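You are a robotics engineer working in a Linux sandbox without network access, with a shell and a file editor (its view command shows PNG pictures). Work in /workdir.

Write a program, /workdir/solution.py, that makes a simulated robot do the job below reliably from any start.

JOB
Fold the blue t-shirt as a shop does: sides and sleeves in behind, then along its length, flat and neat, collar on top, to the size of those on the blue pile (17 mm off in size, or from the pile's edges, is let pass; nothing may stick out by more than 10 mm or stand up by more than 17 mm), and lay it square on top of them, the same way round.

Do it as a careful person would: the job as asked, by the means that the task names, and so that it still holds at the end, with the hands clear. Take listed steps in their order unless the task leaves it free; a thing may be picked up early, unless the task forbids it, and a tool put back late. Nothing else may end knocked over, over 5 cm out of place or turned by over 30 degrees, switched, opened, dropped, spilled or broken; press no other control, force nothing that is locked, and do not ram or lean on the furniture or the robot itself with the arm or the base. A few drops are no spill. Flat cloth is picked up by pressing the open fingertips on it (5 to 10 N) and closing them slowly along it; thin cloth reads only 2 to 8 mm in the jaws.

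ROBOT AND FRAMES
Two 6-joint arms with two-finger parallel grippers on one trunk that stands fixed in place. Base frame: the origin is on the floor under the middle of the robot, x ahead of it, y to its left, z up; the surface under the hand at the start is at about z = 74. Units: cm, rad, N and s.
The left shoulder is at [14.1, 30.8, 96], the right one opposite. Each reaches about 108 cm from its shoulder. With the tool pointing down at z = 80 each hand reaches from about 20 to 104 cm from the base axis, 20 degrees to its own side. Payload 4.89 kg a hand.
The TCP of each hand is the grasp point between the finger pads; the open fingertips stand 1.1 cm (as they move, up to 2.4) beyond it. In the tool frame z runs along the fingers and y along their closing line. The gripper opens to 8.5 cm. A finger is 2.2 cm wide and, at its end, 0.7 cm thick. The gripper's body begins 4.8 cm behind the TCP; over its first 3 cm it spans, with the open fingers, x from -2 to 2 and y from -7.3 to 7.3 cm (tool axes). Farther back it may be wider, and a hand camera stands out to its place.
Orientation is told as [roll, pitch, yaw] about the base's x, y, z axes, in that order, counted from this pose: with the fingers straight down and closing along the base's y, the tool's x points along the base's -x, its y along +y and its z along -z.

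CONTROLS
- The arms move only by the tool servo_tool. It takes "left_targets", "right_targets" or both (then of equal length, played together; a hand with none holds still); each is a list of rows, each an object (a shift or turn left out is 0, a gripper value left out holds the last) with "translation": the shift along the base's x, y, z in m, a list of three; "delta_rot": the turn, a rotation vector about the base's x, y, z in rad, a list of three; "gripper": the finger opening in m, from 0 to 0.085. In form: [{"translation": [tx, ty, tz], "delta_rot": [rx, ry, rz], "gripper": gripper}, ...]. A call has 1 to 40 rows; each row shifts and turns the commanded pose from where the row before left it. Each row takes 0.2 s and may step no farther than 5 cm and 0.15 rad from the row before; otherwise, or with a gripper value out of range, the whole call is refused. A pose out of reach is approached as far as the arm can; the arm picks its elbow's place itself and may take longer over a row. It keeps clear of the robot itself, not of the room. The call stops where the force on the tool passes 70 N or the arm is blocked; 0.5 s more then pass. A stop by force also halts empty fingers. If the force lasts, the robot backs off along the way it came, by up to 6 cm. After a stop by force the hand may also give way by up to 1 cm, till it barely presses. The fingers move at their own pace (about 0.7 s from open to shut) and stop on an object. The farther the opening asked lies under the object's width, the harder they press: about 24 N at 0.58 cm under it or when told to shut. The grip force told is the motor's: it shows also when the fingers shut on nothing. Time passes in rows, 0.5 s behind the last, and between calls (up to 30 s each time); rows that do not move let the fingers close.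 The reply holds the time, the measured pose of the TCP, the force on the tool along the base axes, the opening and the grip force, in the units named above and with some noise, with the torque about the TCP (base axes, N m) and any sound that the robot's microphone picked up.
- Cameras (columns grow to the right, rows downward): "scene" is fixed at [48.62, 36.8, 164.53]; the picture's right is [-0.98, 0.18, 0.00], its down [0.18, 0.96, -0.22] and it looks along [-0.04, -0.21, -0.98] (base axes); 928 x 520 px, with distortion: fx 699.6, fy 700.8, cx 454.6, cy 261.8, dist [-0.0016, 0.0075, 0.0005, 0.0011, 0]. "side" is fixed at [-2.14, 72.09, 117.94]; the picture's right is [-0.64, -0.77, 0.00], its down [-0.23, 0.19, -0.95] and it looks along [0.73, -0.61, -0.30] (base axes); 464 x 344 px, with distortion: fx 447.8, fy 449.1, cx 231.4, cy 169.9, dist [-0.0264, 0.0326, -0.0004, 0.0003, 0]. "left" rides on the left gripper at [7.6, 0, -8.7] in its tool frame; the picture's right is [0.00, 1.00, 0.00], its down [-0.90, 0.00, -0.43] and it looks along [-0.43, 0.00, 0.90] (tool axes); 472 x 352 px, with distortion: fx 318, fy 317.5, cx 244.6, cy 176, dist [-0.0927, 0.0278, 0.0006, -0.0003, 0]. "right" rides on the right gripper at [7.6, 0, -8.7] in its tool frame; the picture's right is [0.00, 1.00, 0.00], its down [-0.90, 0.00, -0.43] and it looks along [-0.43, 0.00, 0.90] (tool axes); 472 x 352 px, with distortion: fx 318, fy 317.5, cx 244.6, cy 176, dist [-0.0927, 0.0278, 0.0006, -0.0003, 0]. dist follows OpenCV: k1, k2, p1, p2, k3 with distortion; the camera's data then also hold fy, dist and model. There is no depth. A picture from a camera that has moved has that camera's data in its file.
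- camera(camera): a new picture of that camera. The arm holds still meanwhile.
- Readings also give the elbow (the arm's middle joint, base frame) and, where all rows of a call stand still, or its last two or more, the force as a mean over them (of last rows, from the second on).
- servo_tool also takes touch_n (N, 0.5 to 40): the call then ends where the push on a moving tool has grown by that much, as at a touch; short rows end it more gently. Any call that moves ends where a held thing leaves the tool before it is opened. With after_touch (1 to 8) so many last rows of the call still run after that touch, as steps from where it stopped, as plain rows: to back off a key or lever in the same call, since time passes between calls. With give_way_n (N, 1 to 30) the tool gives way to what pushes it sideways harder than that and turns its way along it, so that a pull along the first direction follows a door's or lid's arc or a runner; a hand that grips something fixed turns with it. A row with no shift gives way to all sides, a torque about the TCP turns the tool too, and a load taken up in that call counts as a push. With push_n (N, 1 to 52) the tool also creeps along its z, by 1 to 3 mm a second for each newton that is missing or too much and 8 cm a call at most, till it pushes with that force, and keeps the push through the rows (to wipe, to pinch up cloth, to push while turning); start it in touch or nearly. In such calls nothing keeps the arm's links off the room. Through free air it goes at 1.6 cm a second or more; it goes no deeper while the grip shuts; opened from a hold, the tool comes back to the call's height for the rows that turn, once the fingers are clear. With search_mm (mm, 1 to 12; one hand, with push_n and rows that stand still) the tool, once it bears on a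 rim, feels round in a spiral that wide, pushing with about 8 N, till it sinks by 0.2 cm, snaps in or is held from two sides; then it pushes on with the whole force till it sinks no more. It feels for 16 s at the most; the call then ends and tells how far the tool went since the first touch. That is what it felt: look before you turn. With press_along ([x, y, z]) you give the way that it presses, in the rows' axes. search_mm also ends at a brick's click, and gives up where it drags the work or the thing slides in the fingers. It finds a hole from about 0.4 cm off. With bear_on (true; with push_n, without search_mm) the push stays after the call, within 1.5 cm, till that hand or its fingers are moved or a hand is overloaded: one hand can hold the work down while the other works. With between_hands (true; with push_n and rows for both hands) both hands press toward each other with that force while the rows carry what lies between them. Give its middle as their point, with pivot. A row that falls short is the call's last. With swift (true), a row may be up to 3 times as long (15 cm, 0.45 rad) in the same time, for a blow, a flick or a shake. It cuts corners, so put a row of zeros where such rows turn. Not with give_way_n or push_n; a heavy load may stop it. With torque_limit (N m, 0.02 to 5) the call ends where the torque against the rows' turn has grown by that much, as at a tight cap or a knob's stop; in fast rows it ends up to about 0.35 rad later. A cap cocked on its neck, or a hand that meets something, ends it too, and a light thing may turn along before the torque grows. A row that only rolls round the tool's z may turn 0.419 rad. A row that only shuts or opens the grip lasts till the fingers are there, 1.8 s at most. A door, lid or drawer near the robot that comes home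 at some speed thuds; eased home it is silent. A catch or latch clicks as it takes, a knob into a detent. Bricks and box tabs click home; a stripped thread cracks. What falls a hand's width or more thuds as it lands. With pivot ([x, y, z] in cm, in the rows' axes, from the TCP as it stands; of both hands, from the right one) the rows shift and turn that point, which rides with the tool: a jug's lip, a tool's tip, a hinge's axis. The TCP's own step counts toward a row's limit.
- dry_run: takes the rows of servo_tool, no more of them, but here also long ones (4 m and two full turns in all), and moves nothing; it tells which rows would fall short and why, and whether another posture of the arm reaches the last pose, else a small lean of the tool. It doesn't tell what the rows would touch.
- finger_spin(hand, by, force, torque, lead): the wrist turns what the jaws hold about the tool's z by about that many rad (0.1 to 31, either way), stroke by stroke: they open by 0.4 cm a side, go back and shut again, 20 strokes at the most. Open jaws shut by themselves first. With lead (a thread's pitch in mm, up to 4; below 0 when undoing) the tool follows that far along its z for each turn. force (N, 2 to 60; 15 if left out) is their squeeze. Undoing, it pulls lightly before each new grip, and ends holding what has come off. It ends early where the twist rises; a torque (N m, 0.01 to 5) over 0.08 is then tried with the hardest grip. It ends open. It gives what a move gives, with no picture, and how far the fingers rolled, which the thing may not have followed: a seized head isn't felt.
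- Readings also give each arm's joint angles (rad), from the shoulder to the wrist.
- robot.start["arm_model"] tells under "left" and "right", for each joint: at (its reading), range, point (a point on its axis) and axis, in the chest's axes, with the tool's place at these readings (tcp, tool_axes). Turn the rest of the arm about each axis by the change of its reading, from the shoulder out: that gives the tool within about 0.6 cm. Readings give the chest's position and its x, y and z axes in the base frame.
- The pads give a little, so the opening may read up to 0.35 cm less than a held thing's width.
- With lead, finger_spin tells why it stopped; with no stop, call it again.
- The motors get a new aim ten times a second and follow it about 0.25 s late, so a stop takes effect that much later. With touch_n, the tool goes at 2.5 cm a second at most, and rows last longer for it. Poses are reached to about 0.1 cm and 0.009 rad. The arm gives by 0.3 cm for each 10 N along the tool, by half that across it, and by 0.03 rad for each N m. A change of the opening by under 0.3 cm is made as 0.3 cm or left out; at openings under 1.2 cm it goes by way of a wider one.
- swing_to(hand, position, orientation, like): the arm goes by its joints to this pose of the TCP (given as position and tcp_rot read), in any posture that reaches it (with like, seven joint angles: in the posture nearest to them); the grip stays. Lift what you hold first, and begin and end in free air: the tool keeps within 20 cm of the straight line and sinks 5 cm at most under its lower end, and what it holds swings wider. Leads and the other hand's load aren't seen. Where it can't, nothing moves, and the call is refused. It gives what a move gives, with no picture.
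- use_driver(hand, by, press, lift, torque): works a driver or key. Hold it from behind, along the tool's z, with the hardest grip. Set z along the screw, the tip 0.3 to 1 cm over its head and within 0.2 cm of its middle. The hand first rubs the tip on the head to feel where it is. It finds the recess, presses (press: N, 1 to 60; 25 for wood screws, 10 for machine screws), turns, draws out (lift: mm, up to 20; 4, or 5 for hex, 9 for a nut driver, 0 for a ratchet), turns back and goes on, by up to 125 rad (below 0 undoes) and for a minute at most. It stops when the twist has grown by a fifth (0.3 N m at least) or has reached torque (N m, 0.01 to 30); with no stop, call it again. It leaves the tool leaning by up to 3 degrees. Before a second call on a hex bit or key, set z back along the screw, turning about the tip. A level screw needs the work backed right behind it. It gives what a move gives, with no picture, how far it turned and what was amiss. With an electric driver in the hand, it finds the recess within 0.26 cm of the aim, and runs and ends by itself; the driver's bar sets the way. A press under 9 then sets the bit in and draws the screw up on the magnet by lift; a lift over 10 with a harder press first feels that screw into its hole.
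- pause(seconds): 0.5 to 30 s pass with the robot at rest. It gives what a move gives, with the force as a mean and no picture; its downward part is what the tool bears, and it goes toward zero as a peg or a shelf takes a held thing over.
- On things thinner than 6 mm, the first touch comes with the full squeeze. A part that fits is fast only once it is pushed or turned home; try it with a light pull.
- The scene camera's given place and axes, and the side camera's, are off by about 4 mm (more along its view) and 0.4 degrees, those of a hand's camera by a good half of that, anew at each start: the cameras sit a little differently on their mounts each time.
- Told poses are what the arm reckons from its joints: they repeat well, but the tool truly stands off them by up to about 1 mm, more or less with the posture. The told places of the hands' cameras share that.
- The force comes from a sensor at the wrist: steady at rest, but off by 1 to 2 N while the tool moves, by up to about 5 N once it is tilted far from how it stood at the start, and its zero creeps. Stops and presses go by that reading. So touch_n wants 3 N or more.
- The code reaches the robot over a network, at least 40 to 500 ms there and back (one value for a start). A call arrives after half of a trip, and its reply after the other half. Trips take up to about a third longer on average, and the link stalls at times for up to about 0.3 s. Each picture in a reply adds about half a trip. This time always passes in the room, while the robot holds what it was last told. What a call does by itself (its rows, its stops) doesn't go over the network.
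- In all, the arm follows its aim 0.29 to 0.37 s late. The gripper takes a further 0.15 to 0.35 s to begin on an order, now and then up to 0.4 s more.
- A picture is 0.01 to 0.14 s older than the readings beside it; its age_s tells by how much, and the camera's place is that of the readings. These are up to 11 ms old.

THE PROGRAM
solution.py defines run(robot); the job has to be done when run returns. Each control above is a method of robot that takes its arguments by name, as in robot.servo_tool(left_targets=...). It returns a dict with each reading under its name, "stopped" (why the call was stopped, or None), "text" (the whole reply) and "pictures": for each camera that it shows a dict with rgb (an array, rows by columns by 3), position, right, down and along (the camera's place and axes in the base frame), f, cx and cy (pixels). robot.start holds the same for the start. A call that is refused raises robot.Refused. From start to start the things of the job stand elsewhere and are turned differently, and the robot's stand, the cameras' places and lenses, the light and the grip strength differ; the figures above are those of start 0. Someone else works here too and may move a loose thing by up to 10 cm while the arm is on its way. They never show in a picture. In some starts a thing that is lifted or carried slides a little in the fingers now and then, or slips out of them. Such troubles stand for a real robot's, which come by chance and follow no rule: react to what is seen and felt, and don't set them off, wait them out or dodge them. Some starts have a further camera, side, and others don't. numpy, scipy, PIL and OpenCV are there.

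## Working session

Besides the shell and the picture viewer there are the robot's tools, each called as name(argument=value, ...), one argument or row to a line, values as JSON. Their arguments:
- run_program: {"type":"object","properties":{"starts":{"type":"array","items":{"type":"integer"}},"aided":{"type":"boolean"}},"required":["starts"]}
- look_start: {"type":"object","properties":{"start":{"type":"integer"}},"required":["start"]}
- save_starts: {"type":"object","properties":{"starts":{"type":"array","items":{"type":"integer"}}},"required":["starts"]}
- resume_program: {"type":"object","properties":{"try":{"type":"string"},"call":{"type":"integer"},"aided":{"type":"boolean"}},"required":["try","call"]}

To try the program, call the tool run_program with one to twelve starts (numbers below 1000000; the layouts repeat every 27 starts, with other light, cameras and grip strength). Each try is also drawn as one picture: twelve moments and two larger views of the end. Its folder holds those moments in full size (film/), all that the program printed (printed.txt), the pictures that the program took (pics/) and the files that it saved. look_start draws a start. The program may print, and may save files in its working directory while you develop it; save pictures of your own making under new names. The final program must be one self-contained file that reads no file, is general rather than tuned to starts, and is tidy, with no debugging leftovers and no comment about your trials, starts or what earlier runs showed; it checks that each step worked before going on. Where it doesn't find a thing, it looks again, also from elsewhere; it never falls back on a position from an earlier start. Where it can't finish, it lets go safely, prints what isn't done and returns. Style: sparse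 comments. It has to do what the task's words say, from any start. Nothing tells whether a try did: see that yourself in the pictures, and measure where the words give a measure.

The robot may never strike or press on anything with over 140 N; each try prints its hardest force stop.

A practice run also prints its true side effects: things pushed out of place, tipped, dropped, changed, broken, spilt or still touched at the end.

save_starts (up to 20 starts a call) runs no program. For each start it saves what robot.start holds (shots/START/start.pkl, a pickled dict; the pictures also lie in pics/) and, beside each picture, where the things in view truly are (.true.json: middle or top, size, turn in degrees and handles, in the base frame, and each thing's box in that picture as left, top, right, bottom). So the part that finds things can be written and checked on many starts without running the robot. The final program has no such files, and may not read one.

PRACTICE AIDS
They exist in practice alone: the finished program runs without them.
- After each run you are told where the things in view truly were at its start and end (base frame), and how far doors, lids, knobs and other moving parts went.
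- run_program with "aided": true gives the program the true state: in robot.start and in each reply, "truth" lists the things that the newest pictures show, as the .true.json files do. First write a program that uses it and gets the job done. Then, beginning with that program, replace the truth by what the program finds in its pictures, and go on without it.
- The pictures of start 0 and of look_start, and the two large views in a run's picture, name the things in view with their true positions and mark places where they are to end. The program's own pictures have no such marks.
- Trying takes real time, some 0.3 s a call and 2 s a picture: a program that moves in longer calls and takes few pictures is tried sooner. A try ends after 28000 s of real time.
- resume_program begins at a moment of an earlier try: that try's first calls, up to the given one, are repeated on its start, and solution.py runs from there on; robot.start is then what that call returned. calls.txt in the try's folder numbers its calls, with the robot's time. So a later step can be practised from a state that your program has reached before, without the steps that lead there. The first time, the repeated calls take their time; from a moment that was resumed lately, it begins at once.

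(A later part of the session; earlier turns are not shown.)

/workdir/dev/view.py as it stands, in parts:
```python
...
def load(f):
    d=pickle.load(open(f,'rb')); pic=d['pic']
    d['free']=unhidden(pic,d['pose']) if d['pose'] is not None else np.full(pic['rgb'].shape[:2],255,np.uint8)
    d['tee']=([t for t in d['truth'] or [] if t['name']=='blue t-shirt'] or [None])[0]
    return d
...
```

```bash
cd /workdir; for f in dev/e3.py dev/e4.py dev/e6.py dev/e8.py dev/devtools.py dev/mk.sh dev/mock.py dev/hook.py dev/view.py dev/sheet.py; do echo "=== $f"; cat $f; done
```

```text
=== dev/e3.py

def yaw_of(R):
    y = R[:, 1]
    return np.arctan2(-y[0], y[1])

def final_yaws(f, snap=None):
    rig = f.rig
    d = (rig.pose("left")[0] - rig.pose("right")[0])[:2]
    turn = np.pi / 2 - np.arctan2(d[1], d[0])
    return {h: float(np.clip((yaw_of(rig.pose(h)[1]) + turn + np.pi) % (2 * np.pi) - np.pi, -2.2, 2.2)) for h in HANDS}

def run(robot):
    f = Folder(robot); rig = f.rig
    T = robot.start["truth"]
    c = np.array([t for t in T if t["name"] == "blue t-shirt"][0]["centre"][:2])
    key = {(62.8,36.5):0,(69.2,39.2):1,(81.1,-6.3):2,(54.9,31.4):3,(63.6,10.2):4,(62.9,-6.8):6,(41.5,42.3):9,(77.5,-1.6):13,(49.5,-19.5):15,(62.7,-6.5):17,(67.2,25.0):19,(58.4,-2.3):21}[tuple(c)]
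    f.edge = {0:29,1:39,2:54,3:24,4:39,6:34,9:19,13:49,15:24,17:34,19:34,21:34}[key]
    py = {0:78,1:68,2:40,3:66,4:47,6:35,9:84,13:33,15:22,17:36,19:60,21:38}[key]
    f.spot = np.array([max(f.edge + 23, 62), min(0, py - 46)])
    mode = key % 2
    blob = f.shirt(c, height=50, z=0.8)
    log("edge", near_edge(blob.plan.pic, f.free, 74), blob.area, blob.ends())
    spots = [(e + 0.7 * blob.inward(e), blob.inward(e)) for e in blob.ends()]
    cost, poses, who = f.pair_poses(spots, 4.0)
    log(cost, who)
    f.pinch(poses, 4.0, mode=mode)
    way = 1 if key in (2, 13, 4, 17, 0, 3) else -1
    f.hang_and_lay(final_yaws(f), way, 38)
    blob = f.shirt(f.spot)
    log(blob.area, blob.print_area)
    up = blob.print_area > 5
    oc = np.array(rig.tee["own_corners"])[:, :2]; nk = np.array(rig.tee["neck"])[:2]
    hem = key in (0, 1, 2, 3, 4, 6, 9, 13)
    if hem:
        v = unit(nk - oc[:2].mean(0)); u = unit(oc[1] - oc[0])
        spots = [(oc[0] + 1.2 * u + 0.7 * v, v), (oc[1] - 1.2 * u + 0.7 * v, v)]
    else:
        v = unit(oc[:2].mean(0) - nk); u = unit(oc[3] - oc[2])
        spots = [(oc[2] + 1.2 * u + 0.7 * v, v), (oc[3] - 1.2 * u + 0.7 * v, v)]
    cost, poses, who = f.pair_poses(spots, 4.0)
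    log(cost, who)
    f.pinch(poses, 4.0, mode=mode)
    d = (poses["left"][0] - poses["right"][0])[:2]
    body_far = np.dot(-perp(d), blob.middle - poses["right"][0][:2]) > 0
    way = (-1 if body_far else 1) * (-1 if up else 1)
    log("way", way, up, body_far)
    f.hang_and_lay(final_yaws(f), way, 39 if hem else 34)
    blob = f.shirt(f.spot)
    print(key, hem, way, blob.area, blob.print_area, rig.calls, round(time.time() - _T0))
=== dev/e4.py

def frame(blob, o, v):
    for _ in range(2):
        u = perp(v); q = (blob.outline - o) @ np.array([u, v]).T
        sides = [np.polyfit(*q[(s * q[:, 0] > 10) & (q[:, 1] > 3) & (q[:, 1] < 21)].T[::-1], 1) for s in (1, -1)]
        slope, mid = (sides[0] + sides[1]) / 2
        v = unit(v + slope * u)
        o = o + mid * u + v * np.median(q[(abs(q[:, 0]) < 11) & (q[:, 1] < 5), 1])
    u = perp(v)
    return o, u, v, (blob.outline - o) @ np.array([u, v]).T

def side_view(f, hand, eye, target):
    f.rig.move({hand: [camera_pose(np.array(eye, float), np.array(target, float), (0, 0, 1))]})
    f.rig.picture(hand)

def run(robot):
    f = Folder(robot); rig = f.rig
    rig.wall = 39 + 68
    pic = robot.start["pictures"]["left"]
    blob = Plan(pic, unhidden(pic, rig.pose("left")), (64, 0), 74.4).blobs()[0]
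    o, u, v, q = frame(blob, np.array([43.0, -0.5]), np.array([1.0, 0]))
    L = q[:, 1].max(); log(o, v, L)
    half = 9.7
    for s in (1, -1):
        if s < 0:
            blob = f.shirt(o + 21 * v, height=56); q = (blob.outline - o) @ np.array([u, v]).T
        side = np.median(s * q[(s * q[:, 0] > 10) & (q[:, 1] > 1.5) & (q[:, 1] < 5), 0])
        sl = q[(s * q[:, 0] > 10) & (abs(q[:, 1] - 32) < 0.5)]; sl = (s * sl[:, 0]).max()
        jobs = [f.fold_job(o + s * side * u + 2.0 * v, -s * u, side - half), f.fold_job(o + s * sl * u + 32 * v, -s * u, sl - half)]
        ways = f.choose(jobs); log(side, sl, ways is not None)
        f.stroke(ways)
    blob = f.shirt(o + 21 * v, height=52); q = (blob.outline - o) @ np.array([u, v]).T
    hem = np.median(q[(abs(q[:, 0]) < 8) & (q[:, 1] < 5), 1]); L = q[:, 1].max()
    jobs = [f.fold_job(o + s * 6.5 * u + hem * v, v, L - hem - 22.3, land=2.2) for s in (1, -1)]
    ways = f.choose(jobs); log(hem, L, ways is not None)
    f.stroke(ways, speed=4, high=0.45)
    blob = f.shirt(o + 31 * v, height=42, z=1.2)
    side_view(f, "left", [45, 25, 98], [74, 0, 75])
=== dev/e6.py

def leaning(v, tilt, side):
    return spin(np.cross(at(v, 0), UP), tilt) @ spin(UP, np.arctan2(v[1], v[0]) + side * np.pi / 2) @ DOWN

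def rect(blob, v):
    (x, y), (a, b), ang = cv2.minAreaRect(blob.outline.astype(np.float32))
    ax = [heading(np.radians(ang) + k * np.pi / 2) for k in range(4)]
    k = int(np.argmax([w @ v for w in ax]))
    log("rect", np.array([x, y, np.degrees(np.arctan2(ax[k][1], ax[k][0])), (a, b)[k % 2], (b, a)[k % 2]]), blob.area)
    return np.array([x, y]), ax[k], (a, b)[k % 2], (b, a)[k % 2]

def slide(f, c, goal, yaw0, turn, push=4.0, z=None):
    rig = f.rig; z = z or f.table
    R = spin(UP, yaw0) @ DOWN
    f.travel({"left": (at(c, z + 7), R)}, grip=OPEN)
    rig.move({"left": [(at(c, z + 2.8), R)]})
    rig.move({"left": [(at(c, z + 0.5), R)]}, speed=0.4, touch_n=3)
    h = rig.pose("left")[0][2]
    way = [(at(c + (goal - c) * s, h), spin(UP, turn * s) @ R) for s in (0.5, 1)]
    rig.move({"left": way}, speed=2.0, push_n=push)
    p, S = rig.pose("left")
    rig.move({"left": [(p + 7 * UP, S)]})

def corner_drag(f, c, v, L, W, goal, top, tilt=0.5, w=5.0, bite=3.0, lift=1.8, shots=True):
    rig = f.rig
    u = perp(v); corner = c - v * L / 2 + u * W / 2
    d = unit(c - corner); corner = corner + 0.6 * d
    side = -1 if np.arctan2(d[1], d[0]) > 0 else 1
    R = leaning(d, tilt, side); a = R[:, 2]; n = at(d * np.cos(tilt), np.sin(tilt))
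    def low(x, w, z=0.15):
        return at(corner + x * d, f.table + z + 0.7 * np.sin(tilt)) - a * tip_length(w) + n * w / 2, R
    x0 = bite - w * np.cos(tilt) + 0.5
    f.travel({"left": low(x0, w, 5)}, grip=w)
    rig.move({"left": [low(x0, w, 1), low(x0, w)]}, speed=2)
    ws = np.linspace(w, 0.6, 7); xs = np.linspace(x0, bite - 0.5, 7)
    P = [low(x, k)[0] for x, k in zip(xs, ws)]
    rows = [dict(STILL, gripper=ws[1] / 100)] + [{"translation": ((q - p) / 100).tolist(), "gripper": k / 100} for p, q, k in zip(P, P[1:], list(ws[2:]) + [0])] + [STILL]
    rig.servo({"left": rows})
    g = corner + (bite - 0.3) * d; shift = goal - c
    m = unit(shift); far = np.linalg.norm(shift)
    rig.move({"left": [tip_pose(at(g + 1.5 * m, f.table + 5), R), tip_pose(at(g + 4 * m, top + lift + 0.7), R), tip_pose(at(g + 0.4 * shift, top + lift), R)]}, speed=2)
    rig.picture("side"); rig.picture("scene")
    rig.move({"left": [tip_pose(at(g + 0.7 * shift, top + lift), R)]}, speed=2)
    rig.picture("side")
    rig.move({"left": [tip_pose(at(g + shift, top + 1.2), R)]}, speed=2)
    p, _ = rig.pose("left")
    rig.move({"left": [(p + k * n, R) for k in (0.1, 0.2, 0.4, 0.6, 0.7)] + [(p + 0.7 * n + at(-2.5 * d, 6), R)]}, speed=2, grip=4.5)
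    rig.picture("side")

def run(robot):
    f = Folder(robot); rig = f.rig
    rig.wall = 39 + 68
    pc, pv, top = np.array([68.0, 47.5]), heading(np.radians(-2)), 80.2
    pic = robot.start["pictures"]["left"]
    blob = Plan(pic, unhidden(pic, rig.pose("left")), (64, 0), 75.0).blobs()[0]
    if robot.start["time"] > 110:
        c, v, L, W = rect(blob, np.array([1.0, 0]))
        start = pc + 24 * pv - 21 * perp(pv)
        slide(f, c, start, np.pi / 2, 0)
        f.look(start, height=42, z=1.2)
        c = np.array(rig.tee["centre"][:2]) + [0.8, 0]
        corner_drag(f, c, v, L, W, pc, top)
        f.look(pc, height=42, z=7.5)
    else:
        o, v = np.array([42.4, -0.84]), unit([1, 0.01]); u = perp(v)
        q = (blob.outline - o) @ np.array([u, v]).T
        L = q[:, 1].max(); sh = np.mean([q[abs(q[:, 0] - s * 7) < 0.4, 1].max() for s in (1, -1)]); log(L, sh)
        jobs = [f.fold_job(o + s * 7 * u + sh * v, -v, sh - (L - 22.3), bite=3.0, opening=4.0, land=2.2) for s in (1, -1)]
        ways = f.choose(jobs)
        f.stroke(ways, opening=4.0, speed=4, high=0.45)
        c, v, L, W = rect(f.shirt(o + 10 * v, height=42, z=1.2), -v)
        slide(f, c, c + [10, 10], -np.pi / 2, np.pi)
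        c, v, L, W = rect(f.shirt(c + [10, 10], height=42, z=1.2), -v)
=== dev/e8.py

def slide2(f, c, path, off, yaw0, push=4.0):
    rig = f.rig; z = f.table
    R = spin(UP, yaw0) @ DOWN
    f.travel({"left": (at(c + off, z + 7), R)}, grip=OPEN)
    rig.move({"left": [(at(c + off, z + 2.8), R)]})
    rig.move({"left": [(at(c + off, z + 0.5), R)]}, speed=0.4, touch_n=3)
    h = rig.pose("left")[0][2]
    way = [(at(g, h) + spin(UP, t) @ at(off, 0), spin(UP, t) @ R) for g, t in path]
    rig.move({"left": way}, speed=3.0, push_n=push)
    p, S = rig.pose("left")
    rig.move({"left": [(p + 9 * UP, S)]})

def drag(f, corner, d, shift, top, tilt=0.35, w=5.0, bite=3.0, high=4.0, shots=("right",)):
    rig = f.rig
    side = -1 if np.arctan2(d[1], d[0]) > 0 else 1
    R = leaning(d, tilt, side); a = R[:, 2]; n = at(d * np.cos(tilt), np.sin(tilt))
    def low(x, w, z=0.15):
        return at(corner + x * d, f.table + z + 0.7 * np.sin(tilt)) - a * tip_length(w) + n * w / 2, R
    x0 = bite - w * np.cos(tilt) + 0.5
    f.travel({"left": low(x0, w, 5)}, grip=w)
    rig.move({"left": [low(x0, w, 1), low(x0, w, 0.3)]}, speed=2)
    ws = np.linspace(w, 0.6, 7); xs = np.linspace(x0, bite - 0.5, 7)
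    P = [low(x, k, 0.3)[0] for x, k in zip(xs, ws)]
    rows = [dict(STILL, gripper=ws[1] / 100)] + [{"translation": ((q - p) / 100).tolist(), "gripper": k / 100} for p, q, k in zip(P, P[1:], list(ws[2:]) + [0])] + [STILL]
    rig.servo({"left": rows})
    g = corner + (bite - 0.3) * d
    m = unit(shift); e = g + shift
    def shoot():
        for cam in shots: rig.picture(cam)
    rig.move({"left": [tip_pose(at(g + 1.5 * m, f.table + 4), R), tip_pose(at(g + 6 * m, top + high), R), tip_pose(at(g + 13 * m, top + high), R)]}, speed=2.5)
    shoot()
    rig.move({"left": [tip_pose(at(e - 8 * m, top + 3), R)]}, speed=2)
    shoot()
    rig.move({"left": [tip_pose(at(e, top + 1.5), R)]}, speed=2)
    p, _ = rig.pose("left")
    rig.move({"left": [(p + k * n, R) for k in (0.1, 0.2, 0.3, 0.4, 0.5)] + [(p + 0.5 * n + at(-2.0 * d, 6), R)]}, speed=2, grip=4.5)
    shoot()

MODE = "diag"
def run(robot):
    f = Folder(robot); rig = f.rig
    rig.wall = 39 + 68
    pc, pv, top = np.array([68.0, 47.5]), heading(np.radians(-2)), 80.2
    pic = robot.start["pictures"]["left"]
    blob = Plan(pic, unhidden(pic, rig.pose("left")), (64, 0), 75.0).blobs()[0]
    c, v, L, W = rect(blob, np.array([1.0, 0]))
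    hold = -pv * L / 2 + (0 if MODE == "mid" else perp(pv) * (W / 2 - 0.5))
    m = unit(hold)
    start = pc - (30 if MODE == "mid" else 37) * m
    slide2(f, c, [(start, 0)], -5 * v, 0)
    watch(f, "right", [55, 5, 100], [76, 40, 78])
    drag(f, start + hold * (1 if MODE == "mid" else 0.96), -m, pc - start, top, high=4 if MODE == "mid" else 3)
    f.look(pc, height=42, z=7.5)
=== dev/devtools.py

import time, pickle, json
_T0 = time.time()
def log(*a):
    with open("log.txt", "a") as f:
        print("[%4.0f]" % (time.time() - _T0), *[np.round(x, 2).tolist() if isinstance(x, (np.ndarray, float)) else x for x in a], file=f)
_servo = Rig.servo
def _logged(self, rows, **o):
    _servo(self, rows, **o)
    r = self.last
    self.calls = getattr(self, "calls", 0) + 1
    extra = [l for l in r["text"].split("\n") if not l.startswith(("left_", "right_", "chest", "time", "left joints", "right joints"))]
    log("#%d t=%.1f n=%d" % (self.calls, r["time"], len(next(iter(rows.values())))), o or "", *[(h[0], r[h + "_position"], r[h + "_opening"], r[h + "_contact_force"]) for h in rows], *extra)
Rig.servo = _logged
def _picture(self, camera):
    r = self.robot.camera(camera=camera)
    self.calls = getattr(self, "calls", 0) + 1
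    t = [x for x in r.get("truth", []) if x["name"] == "blue t-shirt"]
    if t: self.tee = t[0]
    self.truth = r.get("truth")
    log("#%d pic" % self.calls, camera, *[(x["own_corners"], x["neck"], x["lies_open"], x["top_z"]) for x in t])
    pic = r["pictures"][camera]
    pickle.dump(dict(pic=pic, pose=self.pose(camera) if camera in HANDS else None, truth=r.get("truth"), camera=camera), open("p%03d.pkl" % self.calls, "wb"))
    return pic
Rig.picture = _picture

_ARM = {'left': {'point': [[6.0, 42.0, 0.0], [8.95, 28.52, 0.0], [8.95, 28.52, 0.0], [3.4, 40.71, 42.41], [40.27, 48.77, 31.8], [42.98, 36.36, 31.8], [52.76, 38.49, 21.81]], 'axis': [[0.0, 0.0, -1.0], [-0.2134, 0.977, 0.0], [0.0, 0.0, 0.0], [-0.2134, 0.977, 0.0], [0.2134, -0.977, 0.0], [0.977, 0.2134, 0.0008], [-0.0009, 0.0005, 1.0]], 'tcp': [52.77, 38.49, 7.6]}, 'right': {'point': [[6.0, -42.0, 0.0], [3.12, -28.5, 0.0], [3.12, -28.5, 0.0], [14.6, -39.45, 41.55], [51.75, -31.52, 31.87], [49.1, -19.1, 31.87], [58.86, -17.02, 21.85]], 'axis': [[0.0, 0.0, 1.0], [-0.2087, 0.978, 0.0], [0.0, 0.0, 0.0], [-0.2087, 0.978, 0.0], [0.2087, -0.978, 0.0], [-0.978, -0.2087, 0.0019], [-0.0019, -0.0004, -1.0]], 'tcp': [58.83, -17.02, 7.64]}}
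_init = Rig.__init__
def _init2(self, robot):
    robot.start.setdefault("arm_model", _ARM)
    robot.start.setdefault("chest position", [0, 0, 96])
    _init(self, robot)
Rig.__init__ = _init2
=== dev/mk.sh
#!/bin/bash
cd /workdir/dev; cat base.py vision.py skills.py skills2.py devtools.py "$@" > ../solution.py; python3 -m py_compile ../solution.py && echo built
=== dev/mock.py
import pickle,json,glob,sys,os,numpy as np,cv2
from scipy.spatial.transform import Rotation as Rot
sys.path.insert(0,'/workdir')
import solution as S
EDGE={0:29,1:39,2:54,3:24,4:39,5:34,6:34,7:29,8:29,9:19,10:29,11:34,12:24,13:49,14:19,15:24,16:19,17:34,18:39,19:34,20:34,21:34,22:29,23:39,24:34,25:24,26:44}
class Mock:
    class Refused(Exception): pass
    def __init__(s,n,verbose=True):
        s.n=n; s.start=pickle.load(open(f'/workdir/shots/{n}/start.pkl','rb'))
        T={}
        for f in glob.glob(f'/workdir/shots/{n}/pics/*.true.json'):
            for t in json.load(open(f))['things']: T[(t['name'],tuple(t['centre']))]=t
        s.truth=list(T.values()); s.start['truth']=s.truth; s.r=dict(s.start); s.rig=S.Rig(s); s.t=0; s.warn=[]
        s.pose={h:s.rig.pose(h) for h in S.HANDS}; s.open={h:8.5 for h in S.HANDS}
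        t=[t for t in s.truth if t['name']=='blue t-shirt'][0]; c=np.array(t['centre'][:2])
        a=np.array(t['own_corners'][3][:2]); b=np.array(t['neck'][:2])
        s.polys=[np.array([a,np.array(t['corners'][1][:2]),np.array(t['corners'][0][:2]),b])]
        s.pics=dict(s.start['pictures']); s.prints=[]; s.hook=None; s.calls=0; s.minclear=99
    def reply(s):
        r=dict(s.r); r['stopped']=None; r['text']=''; r['time']=s.t; r['pictures']={}; r['truth']=s.truth
        for h in S.HANDS:
            r[h+'_position']=np.round(s.pose[h][0],2).tolist(); r[h+'_tcp_rot']=Rot.from_matrix(s.pose[h][1]@S.DOWN).as_euler('xyz').tolist(); r[h+'_opening']=max(s.open[h],0.5)
        return r
    def servo_tool(s,left_targets=None,right_targets=None,**o):
        s.calls+=1
        rows={h:t for h,t in zip(S.HANDS,(left_targets,right_targets)) if t}
        n=len(next(iter(rows.values()))); assert 1<=n<=40 and all(len(x)==n for x in rows.values())
        if 'touch_n' in o and len(rows)==2: n=min(n,5)
        k=3 if o.get('swift') else 1; bad=False
        for i in range(n):
            for h,t in rows.items():
                d=np.array(t[i].get('translation',[0,0,0]))*100; w=np.array(t[i].get('delta_rot',[0,0,0]),float)
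                assert np.linalg.norm(d)<=5*k and np.linalg.norm(w)<=.15*k,(d,w)
                if 'gripper' in t[i]: assert 0<=t[i]['gripper']<=0.085; s.open[h]=t[i]['gripper']*100
                s.pose[h]=(s.pose[h][0]+d,Rot.from_rotvec(w).as_matrix()@s.pose[h][1])
            c=s.rig.clearance(s.pose)
            if c>-50: s.minclear=min(s.minclear,c)
            if c<0 and not bad:
                bad=True; s.warn.append((s.calls,i,round(float(c),1),[(h[0],np.round(s.pose[h][0]).tolist(),np.round(s.pose[h][1][:,2],2).tolist()) for h in S.HANDS if c>-50 or s.rig.arm[h].balls(*s.pose[h]) is None]))
            s.t+=.2
            if 'touch_n' in o and len(rows)==1 and all(s.pose[h][0][2]-S.tip_length(s.open[h])<74 for h in rows): 
                r=s.reply(); r['stopped']='touch'; return r
        s.t+=.8
        if s.hook: s.hook(s)
        return s.reply()
    def camera(s,camera):
        s.calls+=1
        pic=dict(s.pics[camera])
        if camera in S.HANDS:
            p,R=s.pose[camera]; A=R@S.CAMERA_AXES; pic.update(position=p+R@S.CAMERA_AT,right=A[:,0],down=A[:,1],along=A[:,2])
        im=np.full(pic['rgb'].shape,60,np.uint8)
        def fill(P,z,col):
            P=np.vstack([np.linspace(a,b,12) for a,b in zip(P,np.roll(P,-1,0))]); uv=S.project(pic,np.c_[P,np.full(len(P),z)])
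            uv=uv[uv[:,0]>-9000]
            if len(uv): cv2.fillPoly(im,[(uv*16).astype(np.int32)],col,cv2.LINE_AA,4)
        e=EDGE[s.n%27]
        for y in range(-150,130,10):
            for x in range(0,80,10): fill(np.array([[e+x,y],[e+x+10.3,y],[e+x+10.3,y+10.3],[e+x,y+10.3]],float),74,(150,148,135))
        for P in s.polys: fill(P,74.5,(45,85,150))
        for P in s.prints: fill(P,74.5,(230,170,40))
        pile=[t for t in s.truth if t['name']!='blue t-shirt']
        if pile:
            t=max(pile,key=lambda t:t['centre'][2]); a=np.radians(t['yaw']); u=np.array([np.cos(a),np.sin(a)]); v=S.perp(u); c=np.array(t['centre'][:2])
            fill(np.array([c+i*9.45*u+j*11.45*v for i,j in ((1,1),(1,-1),(-1,-1),(-1,1))]),80,(45,85,150))
            fill(np.array([c-3*v+3.2*S.heading(a) for a in np.arange(0,6.28,.5)]),80,(230,170,40))
        pic['rgb']=im; r=s.reply(); r['pictures']={camera:pic}; return r
if __name__=='__main__':
    os.makedirs('/workdir/tmp/mock',exist_ok=True); os.chdir('/workdir/tmp/mock')
    for n in map(int,sys.argv[1:]):
        m=Mock(n)
        if os.path.exists('/workdir/dev/hook.py'): exec(open('/workdir/dev/hook.py').read())
        try: S.run(m)
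        except Exception as e:
            import traceback; traceback.print_exc(limit=-2)
        print(n,'t=%.0f'%m.t,'clear %.1f'%m.minclear,*m.warn)
=== dev/hook.py
def hook(s):
    if all(3.4<s.open[h]<3.6 for h in S.HANDS) and not getattr(s,'done',0):
        s.done=1
        p=(s.pose['left'][0]+s.pose['right'][0])[:2]/2; d=1 if p[0]<62 else -1
        f=lambda u,v:(p+[d*v,u]).tolist()
        s.polys=[np.array([f(20,2),f(-20,2),f(-14,36),f(14,36)])]
        s.truth[0]=dict(s.truth[0],own_corners=[f(-14,36)+[74],f(14,36)+[74],f(-20,2)+[74],f(20,2)+[74]],neck=f(0,0)+[74])
m.hook=hook
=== dev/view.py
import sys,glob,pickle,os
sys.path.insert(0,'/workdir/dev')
exec(open('/workdir/dev/base.py').read()+open('/workdir/dev/vision.py').read())
from sheet import sheet
def load(f):
    d=pickle.load(open(f,'rb')); pic=d['pic']
    d['free']=unhidden(pic,d['pose']) if d['pose'] is not None else np.full(pic['rgb'].shape[:2],255,np.uint8)
    d['tee']=([t for t in d['truth'] or [] if t['name']=='blue t-shirt'] or [None])[0]
    return d
def axis_point(pic,z=74.4):
    return (pic['position']+pic['along']*(z-pic['position'][2])/pic['along'][2])[:2]
def plan_of(f,half=30,z=74.4,cell=0.2,mid=None):
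    d=load(f)
    if mid is None:
        mid=axis_point(d['pic'],z)-[5,0]
        B=Plan(d['pic'],d['free'],mid,z).blobs()
        if B: mid=min(B,key=lambda b:np.linalg.norm(b.middle-mid)).middle
    return d,Plan(d['pic'],d['free'],mid,z,half=half,cell=cell)
def px(P,xy):
    i=(np.asarray(xy)[...,:2]-P.origin)/P.cell; n=P.rgb.shape[0]
    return np.round(np.stack([n-1-i[...,1],n-1-i[...,0]],-1)).astype(np.int32)
def draw(f,half=30,z=74.4,cell=None,marks=True,mid=None):
    d,P=plan_of(f,half,z,cell or half/200,mid)
    v=np.ascontiguousarray(P.rgb[::-1,::-1,::-1]); v=cv2.convertScaleAbs(v,alpha=1.15)
    if d['tee'] and marks:
        for c,col in zip(d['tee']['own_corners']+[d['tee']['neck']],[(0,0,255),(0,255,0),(255,0,255),(0,255,255),(255,255,255)]): cv2.circle(v,tuple(px(P,c).tolist()),3,col,-1)
    cv2.putText(v,f.split('/')[-2][:16]+' '+f.split('/')[-1][:4],(3,14),0,.5,(0,0,0),2)
    return v,P,d
def pk(run,i): return sorted(glob.glob(f'/workdir/runs/{run}/p*.pkl'))[i]
if __name__=='__main__':
    w,cols,half=int(sys.argv[1]),int(sys.argv[2]),float(sys.argv[3])
    sheet([draw(f,half)[0] for f in sys.argv[4:]],w=w,cols=cols,gain=1)
=== dev/sheet.py
import sys,cv2,numpy as np,os
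def sheet(files,out='tmp/s.png',w=464,cols=4,gain=1.2):
    ims=[]
    for f in files:
        im=cv2.imread(f) if isinstance(f,str) else f
        h=int(im.shape[0]*w/im.shape[1]);im=cv2.convertScaleAbs(cv2.resize(im,(w,h),interpolation=cv2.INTER_AREA),alpha=gain)
        if isinstance(f,str): cv2.putText(im,f.split('/')[1][:14]+' '+os.path.basename(f)[:-4] if f.startswith('runs') else os.path.basename(f),(3,14),0,.45,(0,255,255),1)
        ims.append(im)
    rows=[]
    for i in range(0,len(ims),cols):
        r=ims[i:i+cols];H=max(x.shape[0] for x in r)
        r=[cv2.copyMakeBorder(x,0,H-x.shape[0],0,0,0) for x in r]+[np.zeros((H,w,3),np.uint8)]*(min(cols,len(ims))-len(r))
        rows.append(np.hstack(r))
    cv2.imwrite(out,np.vstack(rows))
if __name__=='__main__':
    sheet(sys.argv[3:],w=int(sys.argv[1]),cols=int(sys.argv[2]))
```

```bash
cd /workdir; python3 dev/view.py 380 5 32 $(for s in 0 2 3 4 6 9 13 17 19 21; do echo runs/006_start$s/p012.pkl; done) $(for s in 0 2 3 4 6 9 13 17 19 21; do ls runs/006_start$s/p022.pkl; done); cp tmp/s.png tmp/s1.png; cat shots/4/pics/000_scene.true.json | head -120
```

```text
{"time_s": 0.0, "things": [{"name": "blue t-shirt", "centre": [63.6, 10.2, 76.6], "corners": [[52.3, 13.6, 74.5], [57.4, 2.2, 77.1], [73.7, 1.2, 74.7], [66.8, 21.2, 74.8]], "top_z": 81.3, "own_corners": [[65.3, 9.6, 74.1], [61.8, 15.3, 74.1], [59.6, 18.8, 74.5], [70.3, 3.0, 74.1]], "lies_open": 0.24, "neck": [63.3, 21.7, 74.1], "box": [326, 291, 468, 495]}, {"name": "folded blue t-shirt", "centre": [68.2, 47.5, 79.2], "size": [18.9, 22.9, 2.1], "yaw": -92.0, "tilt": 0, "foot_top_z": [78.2, 80.2]}, {"name": "folded blue t-shirt", "centre": [68.5, 46.8, 77.1], "size": [18.9, 22.9, 2.1], "yaw": -91.0, "tilt": 0, "foot_top_z": [75.8, 78.3]}, {"name": "folded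 blue t-shirt", "centre": [69.1, 47.2, 75.0], "size": [18.9, 22.9, 2.1], "yaw": -93.0, "tilt": 0, "foot_top_z": [73.8, 76.2]}]}
```

View /workdir/tmp/s1.png

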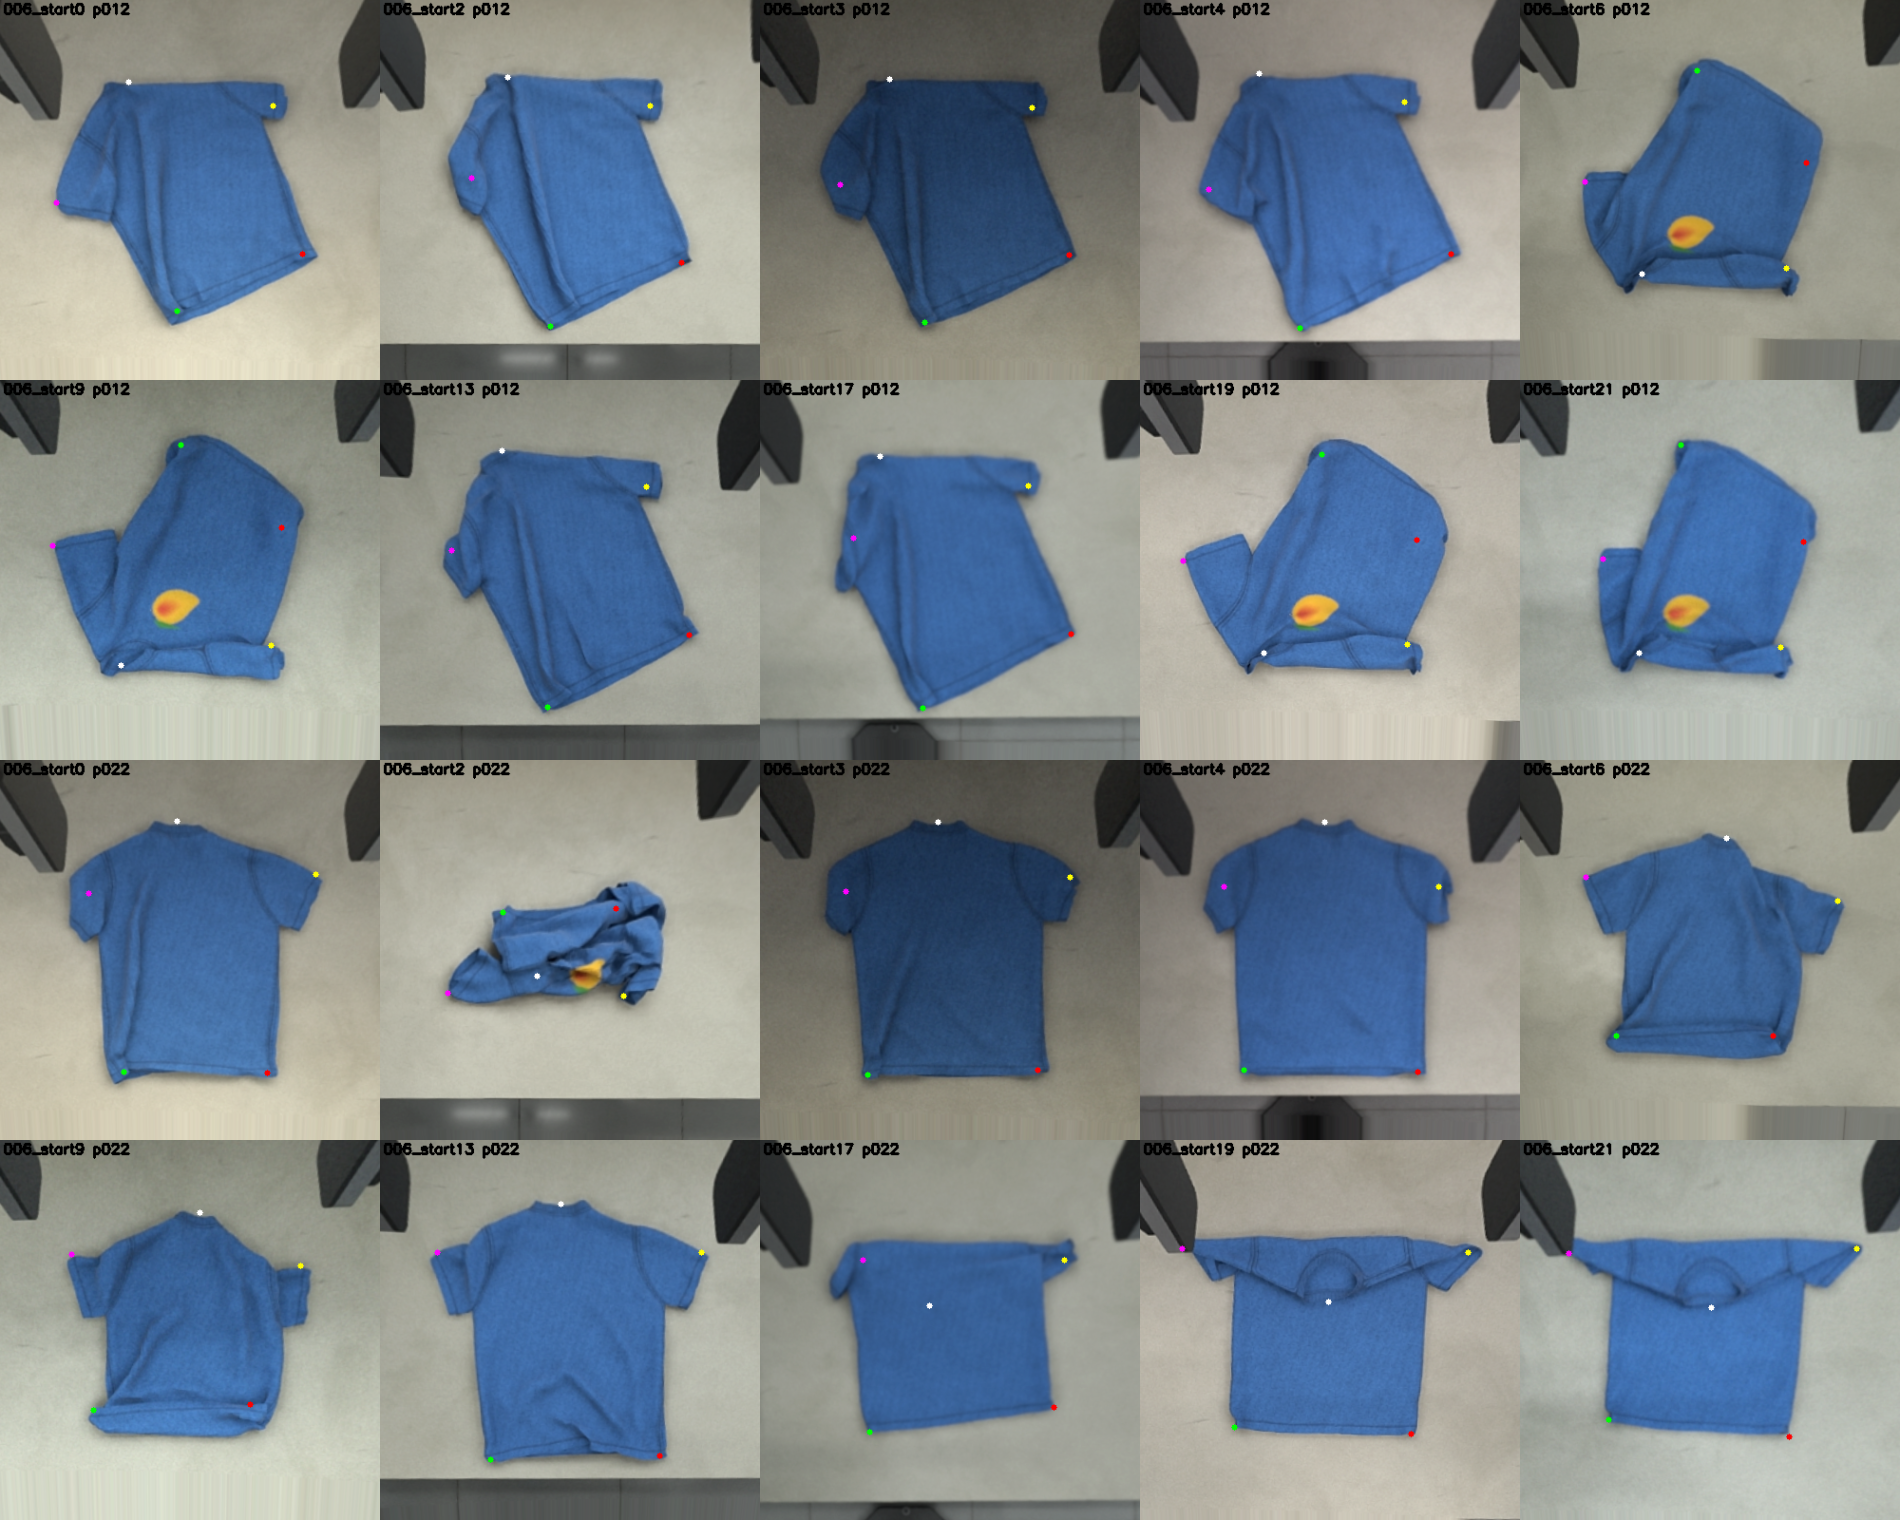

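```bash
cd /workdir; python3 dev/sheet.py 380 5 $(for s in $(seq 0 26); do echo shots/$s/pics/000_scene.png; done); cp tmp/s.png tmp/s1.png; python3 - <<'E'
import pickle,json,glob,numpy as np
EDGE={0:29,1:39,2:54,3:24,4:39,5:34,6:34,7:29,8:29,9:19,10:29,11:34,12:24,13:49,14:19,15:24,16:19,17:34,18:39,19:34,20:34,21:34,22:29,23:39,24:34,25:24,26:44}
for n in range(27):
    s=pickle.load(open(f'shots/{n}/start.pkl','rb'))
    T={}
    for f in glob.glob(f'shots/{n}/pics/*.true.json'):
        for t in json.load(open(f))['things']: T[(t['name'],tuple(t['centre']))]=t
    tee=[t for t in T.values() if t['name']=='blue t-shirt']; pile=sorted([t for t in T.values() if t['name']!='blue t-shirt'],key=lambda t:-t['centre'][2])
    print(n,EDGE[n],'heap',tee[0]['centre'][:2] if tee else None,'pile',[(p['centre'],p['yaw']+90) for p in pile[:1]],len(pile),'L',np.round(s['left_position']),'R',np.round(s['right_position']),list(s['pictures']), np.round(s['pictures']['scene']['position']), set(t['name'] for t in T.values())-{'blue t-shirt','folded blue t-shirt'})
E
```

```text
0 29 heap [62.8, 36.5] pile [([51.5, 77.9, 79.2], 5.0)] 3 L [ 42.  52. 102.] R [ 56.   4. 102.] ['scene', 'right', 'left', 'side'] [ 49.  37. 165.] set()
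1 39 heap [69.2, 39.2] pile [([73.0, 68.3, 79.2], -1.0)] 3 L [ 51.  57. 100.] R [ 56.   1. 101.] ['scene', 'right', 'left', 'side'] [ 81.  45. 162.] set()
2 54 heap [81.1, -6.3] pile [([90.9, 39.9, 79.2], 6.0)] 3 L [ 66.  21. 106.] R [ 65. -36. 102.] ['scene', 'right', 'left', 'side'] [ 60.   1. 169.] set()
3 24 heap [54.9, 31.4] pile [([57.2, 65.9, 79.2], -26.0)] 3 L [ 40.  51. 108.] R [ 56.   4. 106.] ['scene', 'right', 'left', 'side'] [ 21.  34. 166.] set()
4 39 heap [63.6, 10.2] pile [([68.2, 47.5, 79.2], -2.0)] 3 L [ 53.  38. 104.] R [ 59. -17. 104.] ['scene', 'right', 'left', 'side'] [ 51.  19. 168.] set()
5 34 heap [62.6, 40.3] pile [] 0 L [ 35.  51. 101.] R [ 47.   5. 100.] ['scene', 'right', 'left', 'side'] [ 65.   5. 161.] set()
6 34 heap [62.9, -6.8] pile [([59.5, 34.8, 79.2], -18.0)] 3 L [ 53.  17. 104.] R [ 55. -25. 109.] ['scene', 'right', 'left', 'side'] [ 45.  -1. 165.] set()
7 29 heap [62.0, 38.8] pile [([53.6, 84.5, 79.2], 18.0)] 3 L [ 48.  61. 100.] R [ 47.   7. 106.] ['scene', 'right', 'left', 'side'] [ 68.  33. 165.] set()
8 29 heap [59.6, 47.4] pile [([49.3, 78.3, 79.2], 0.0)] 3 L [ 36.  51. 106.] R [ 56.   4. 100.] ['scene', 'right', 'left', 'side'] [ 68.  11. 163.] set()
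9 19 heap [41.5, 42.3] pile [([48.0, 84.3, 79.2], -4.0)] 3 L [ 41.  62. 110.] R [ 56.   8. 103.] ['scene', 'right', 'left', 'side'] [ 22.  15. 166.] set()
10 29 heap [55.8, 33.8] pile [([63.0, 74.4, 79.2], 1.0)] 3 L [ 41.  62. 106.] R [ 47.   6. 107.] ['scene', 'right', 'left', 'side'] [ 39.  41. 169.] set()
11 34 heap [53.5, 35.7] pile [([52.2, 73.4, 79.2], -15.0)] 3 L [ 41.  50. 105.] R [ 47.   7. 100.] ['scene', 'right', 'left', 'side'] [ 66.  19. 162.] set()
12 24 heap [53.9, 32.3] pile [([58.5, 65.7, 79.2], -22.0)] 3 L [ 53.  58. 105.] R [ 56.   0. 101.] ['scene', 'right', 'left', 'side'] [ 23.   6. 166.] set()
13 49 heap [77.5, -1.6] pile [([71.7, 32.9, 79.2], -21.0)] 3 L [ 62.  22. 104.] R [ 59. -36. 101.] ['scene', 'right', 'left', 'side'] [ 82.   1. 167.] set()
14 19 heap [50.1, 33.4] pile [([52.3, 75.3, 79.2], 26.0)] 3 L [ 51.  55. 109.] R [ 38.   5. 109.] ['scene', 'right', 'left', 'side'] [ 26.  18. 169.] set()
15 24 heap [49.5, -19.5] pile [([42.2, 21.7, 79.2], -6.0)] 3 L [ 47.  -5. 111.] R [ 53. -56. 101.] ['scene', 'right', 'left', 'side'] [ 29. -17. 168.] set()
16 19 heap [52.4, 33.1] pile [([44.2, 68.0, 79.2], 23.0)] 2 L [ 40.  51. 106.] R [ 56.   2. 109.] ['scene', 'right', 'left', 'side'] [ 31.  41. 170.] set()
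17 34 heap [62.7, -6.5] pile [([58.0, 36.3, 79.2], 6.0)] 3 L [ 55.  12. 110.] R [ 63. -30. 106.] ['scene', 'right', 'left', 'side'] [ 69.   1. 163.] set()
18 39 heap [70.9, 36.4] pile [([58.6, 72.9, 79.2], -9.0)] 3 L [ 46.  64. 103.] R [ 56.   4. 104.] ['scene', 'right', 'left', 'side'] [ 37.  17. 168.] set()
19 34 heap [67.2, 25.0] pile [([52.7, 60.4, 79.2], 1.0)] 3 L [ 52.  54. 105.] R [ 47.   3. 110.] ['scene', 'right', 'left', 'side'] [ 66.  27. 168.] set()
20 34 heap [64.2, 33.9] pile [([49.4, 80.9, 79.2], -4.0)] 3 L [ 41.  58. 104.] R [ 47.   8. 106.] ['scene', 'right', 'left', 'side'] [ 74.  35. 164.] set()
21 34 heap [58.4, -2.3] pile [([64.2, 38.0, 79.2], 21.0)] 3 L [ 59.  22. 104.] R [ 54. -13. 108.] ['scene', 'right', 'left', 'side'] [ 36.  -5. 162.] set()
22 29 heap [59.8, 32.3] pile [([65.0, 59.9, 79.2], -20.0)] 3 L [ 44.  47. 103.] R [ 47.   6. 102.] ['scene', 'right', 'left', 'side'] [ 64.  26. 159.] set()
23 39 heap [66.1, 26.0] pile [([63.5, 55.6, 79.2], 29.0)] 3 L [ 50.  42. 109.] R [ 56.  -5. 109.] ['scene', 'right', 'left', 'side'] [ 50.  26. 166.] set()
24 34 heap [63.7, 25.6] pile [([66.3, 74.0, 79.2], -2.0)] 3 L [ 47.  55. 105.] R [ 47.   4. 101.] ['scene', 'right', 'left', 'side'] [ 71.  25. 164.] set()
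25 24 heap [54.5, 33.0] pile [([49.4, 72.5, 79.2], -26.0)] 3 L [ 37.  53. 109.] R [ 47.   4. 110.] ['scene', 'right', 'left', 'side'] [ 55.  40. 167.] set()
26 44 heap [71.1, 2.8] pile [([71.5, 43.0, 79.2], -7.0)] 3 L [ 54.  27. 107.] R [ 55. -22. 110.] ['scene', 'right', 'left', 'side'] [ 35. -12. 163.] set()
```

View /workdir/tmp/s1.png

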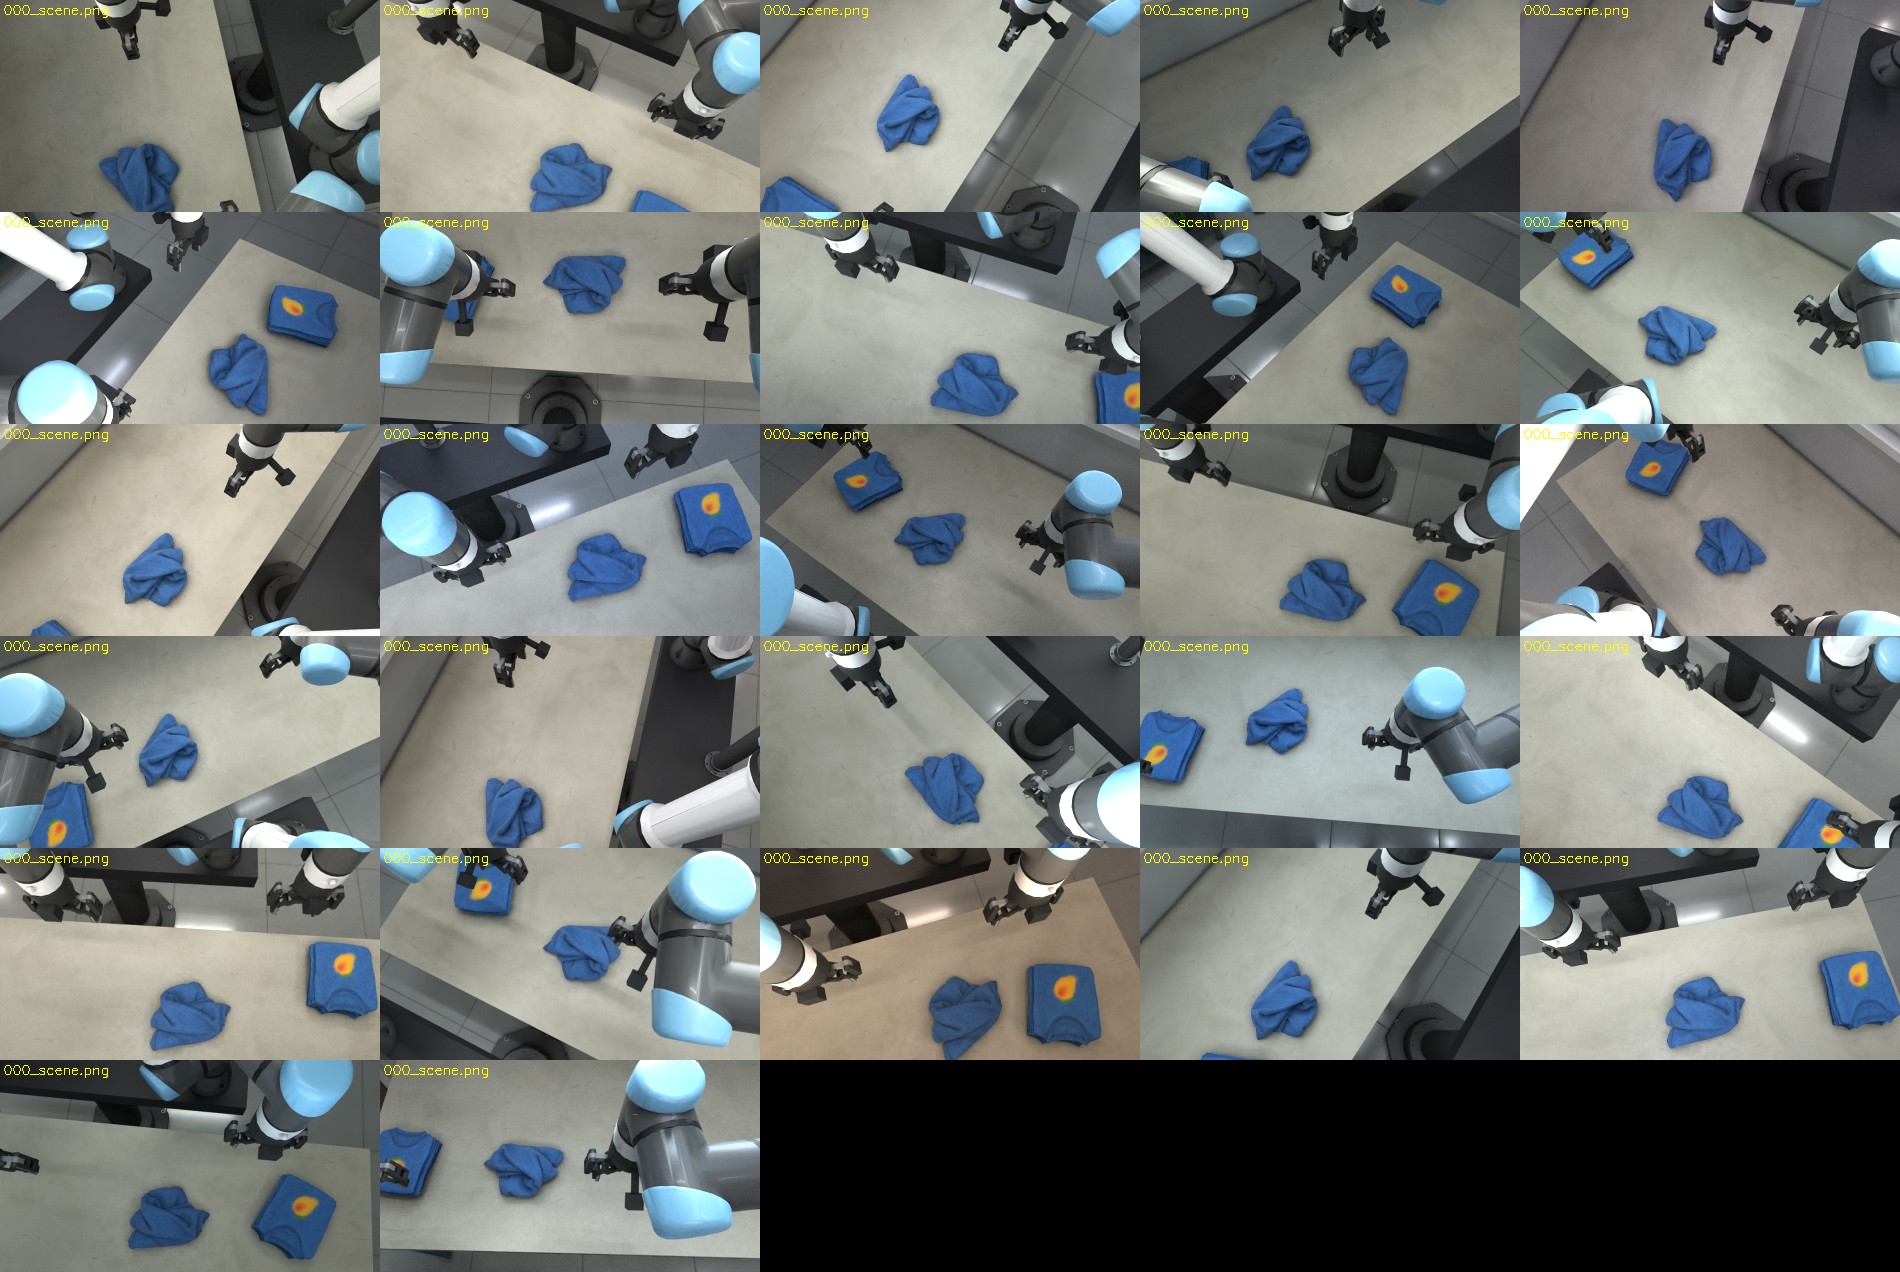

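```bash
cd /workdir; ls runs; ls runs/012_start4 runs/012_start4/pics runs/010_start4/pics runs/007_start4/pics; python3 dev/sheet.py 470 4 runs/007_start4/pics/*.png runs/010_start4/pics/*.png runs/012_start4/pics/*.png runs/013_start4/pics/*.png; cp tmp/s.png tmp/s1.png
```

```text
002_start1
004_start4
005_start13
005_start17
005_start21
005_start26
005_start4
005_start6
006_start0
006_start1
006_start13
006_start15
006_start17
006_start19
006_start2
006_start21
006_start3
006_start4
006_start6
006_start9
007_start4
008_start4
009_start4
010_start4
011_start4
012_start4
013_start4
runs/007_start4/pics:
033_left.json
033_left.png
043_left.json
043_left.png
053_left.json
053_left.png
063_left.json
063_left.png
065_left.json
065_left.png

runs/010_start4/pics:
055_left.json
055_left.png
065_left.json
065_left.png
074_left.json
074_left.png

runs/012_start4:
calls.txt
film
film.png
log.txt
p011.pkl
p013.pkl
p016.pkl
p018.pkl
pics
printed.txt
solution.py

runs/012_start4/pics:
077_left.json
077_left.png
090_right.json
090_right.png
093_right.json
093_right.png
096_right.json
096_right.png
099_left.json
099_left.png
```

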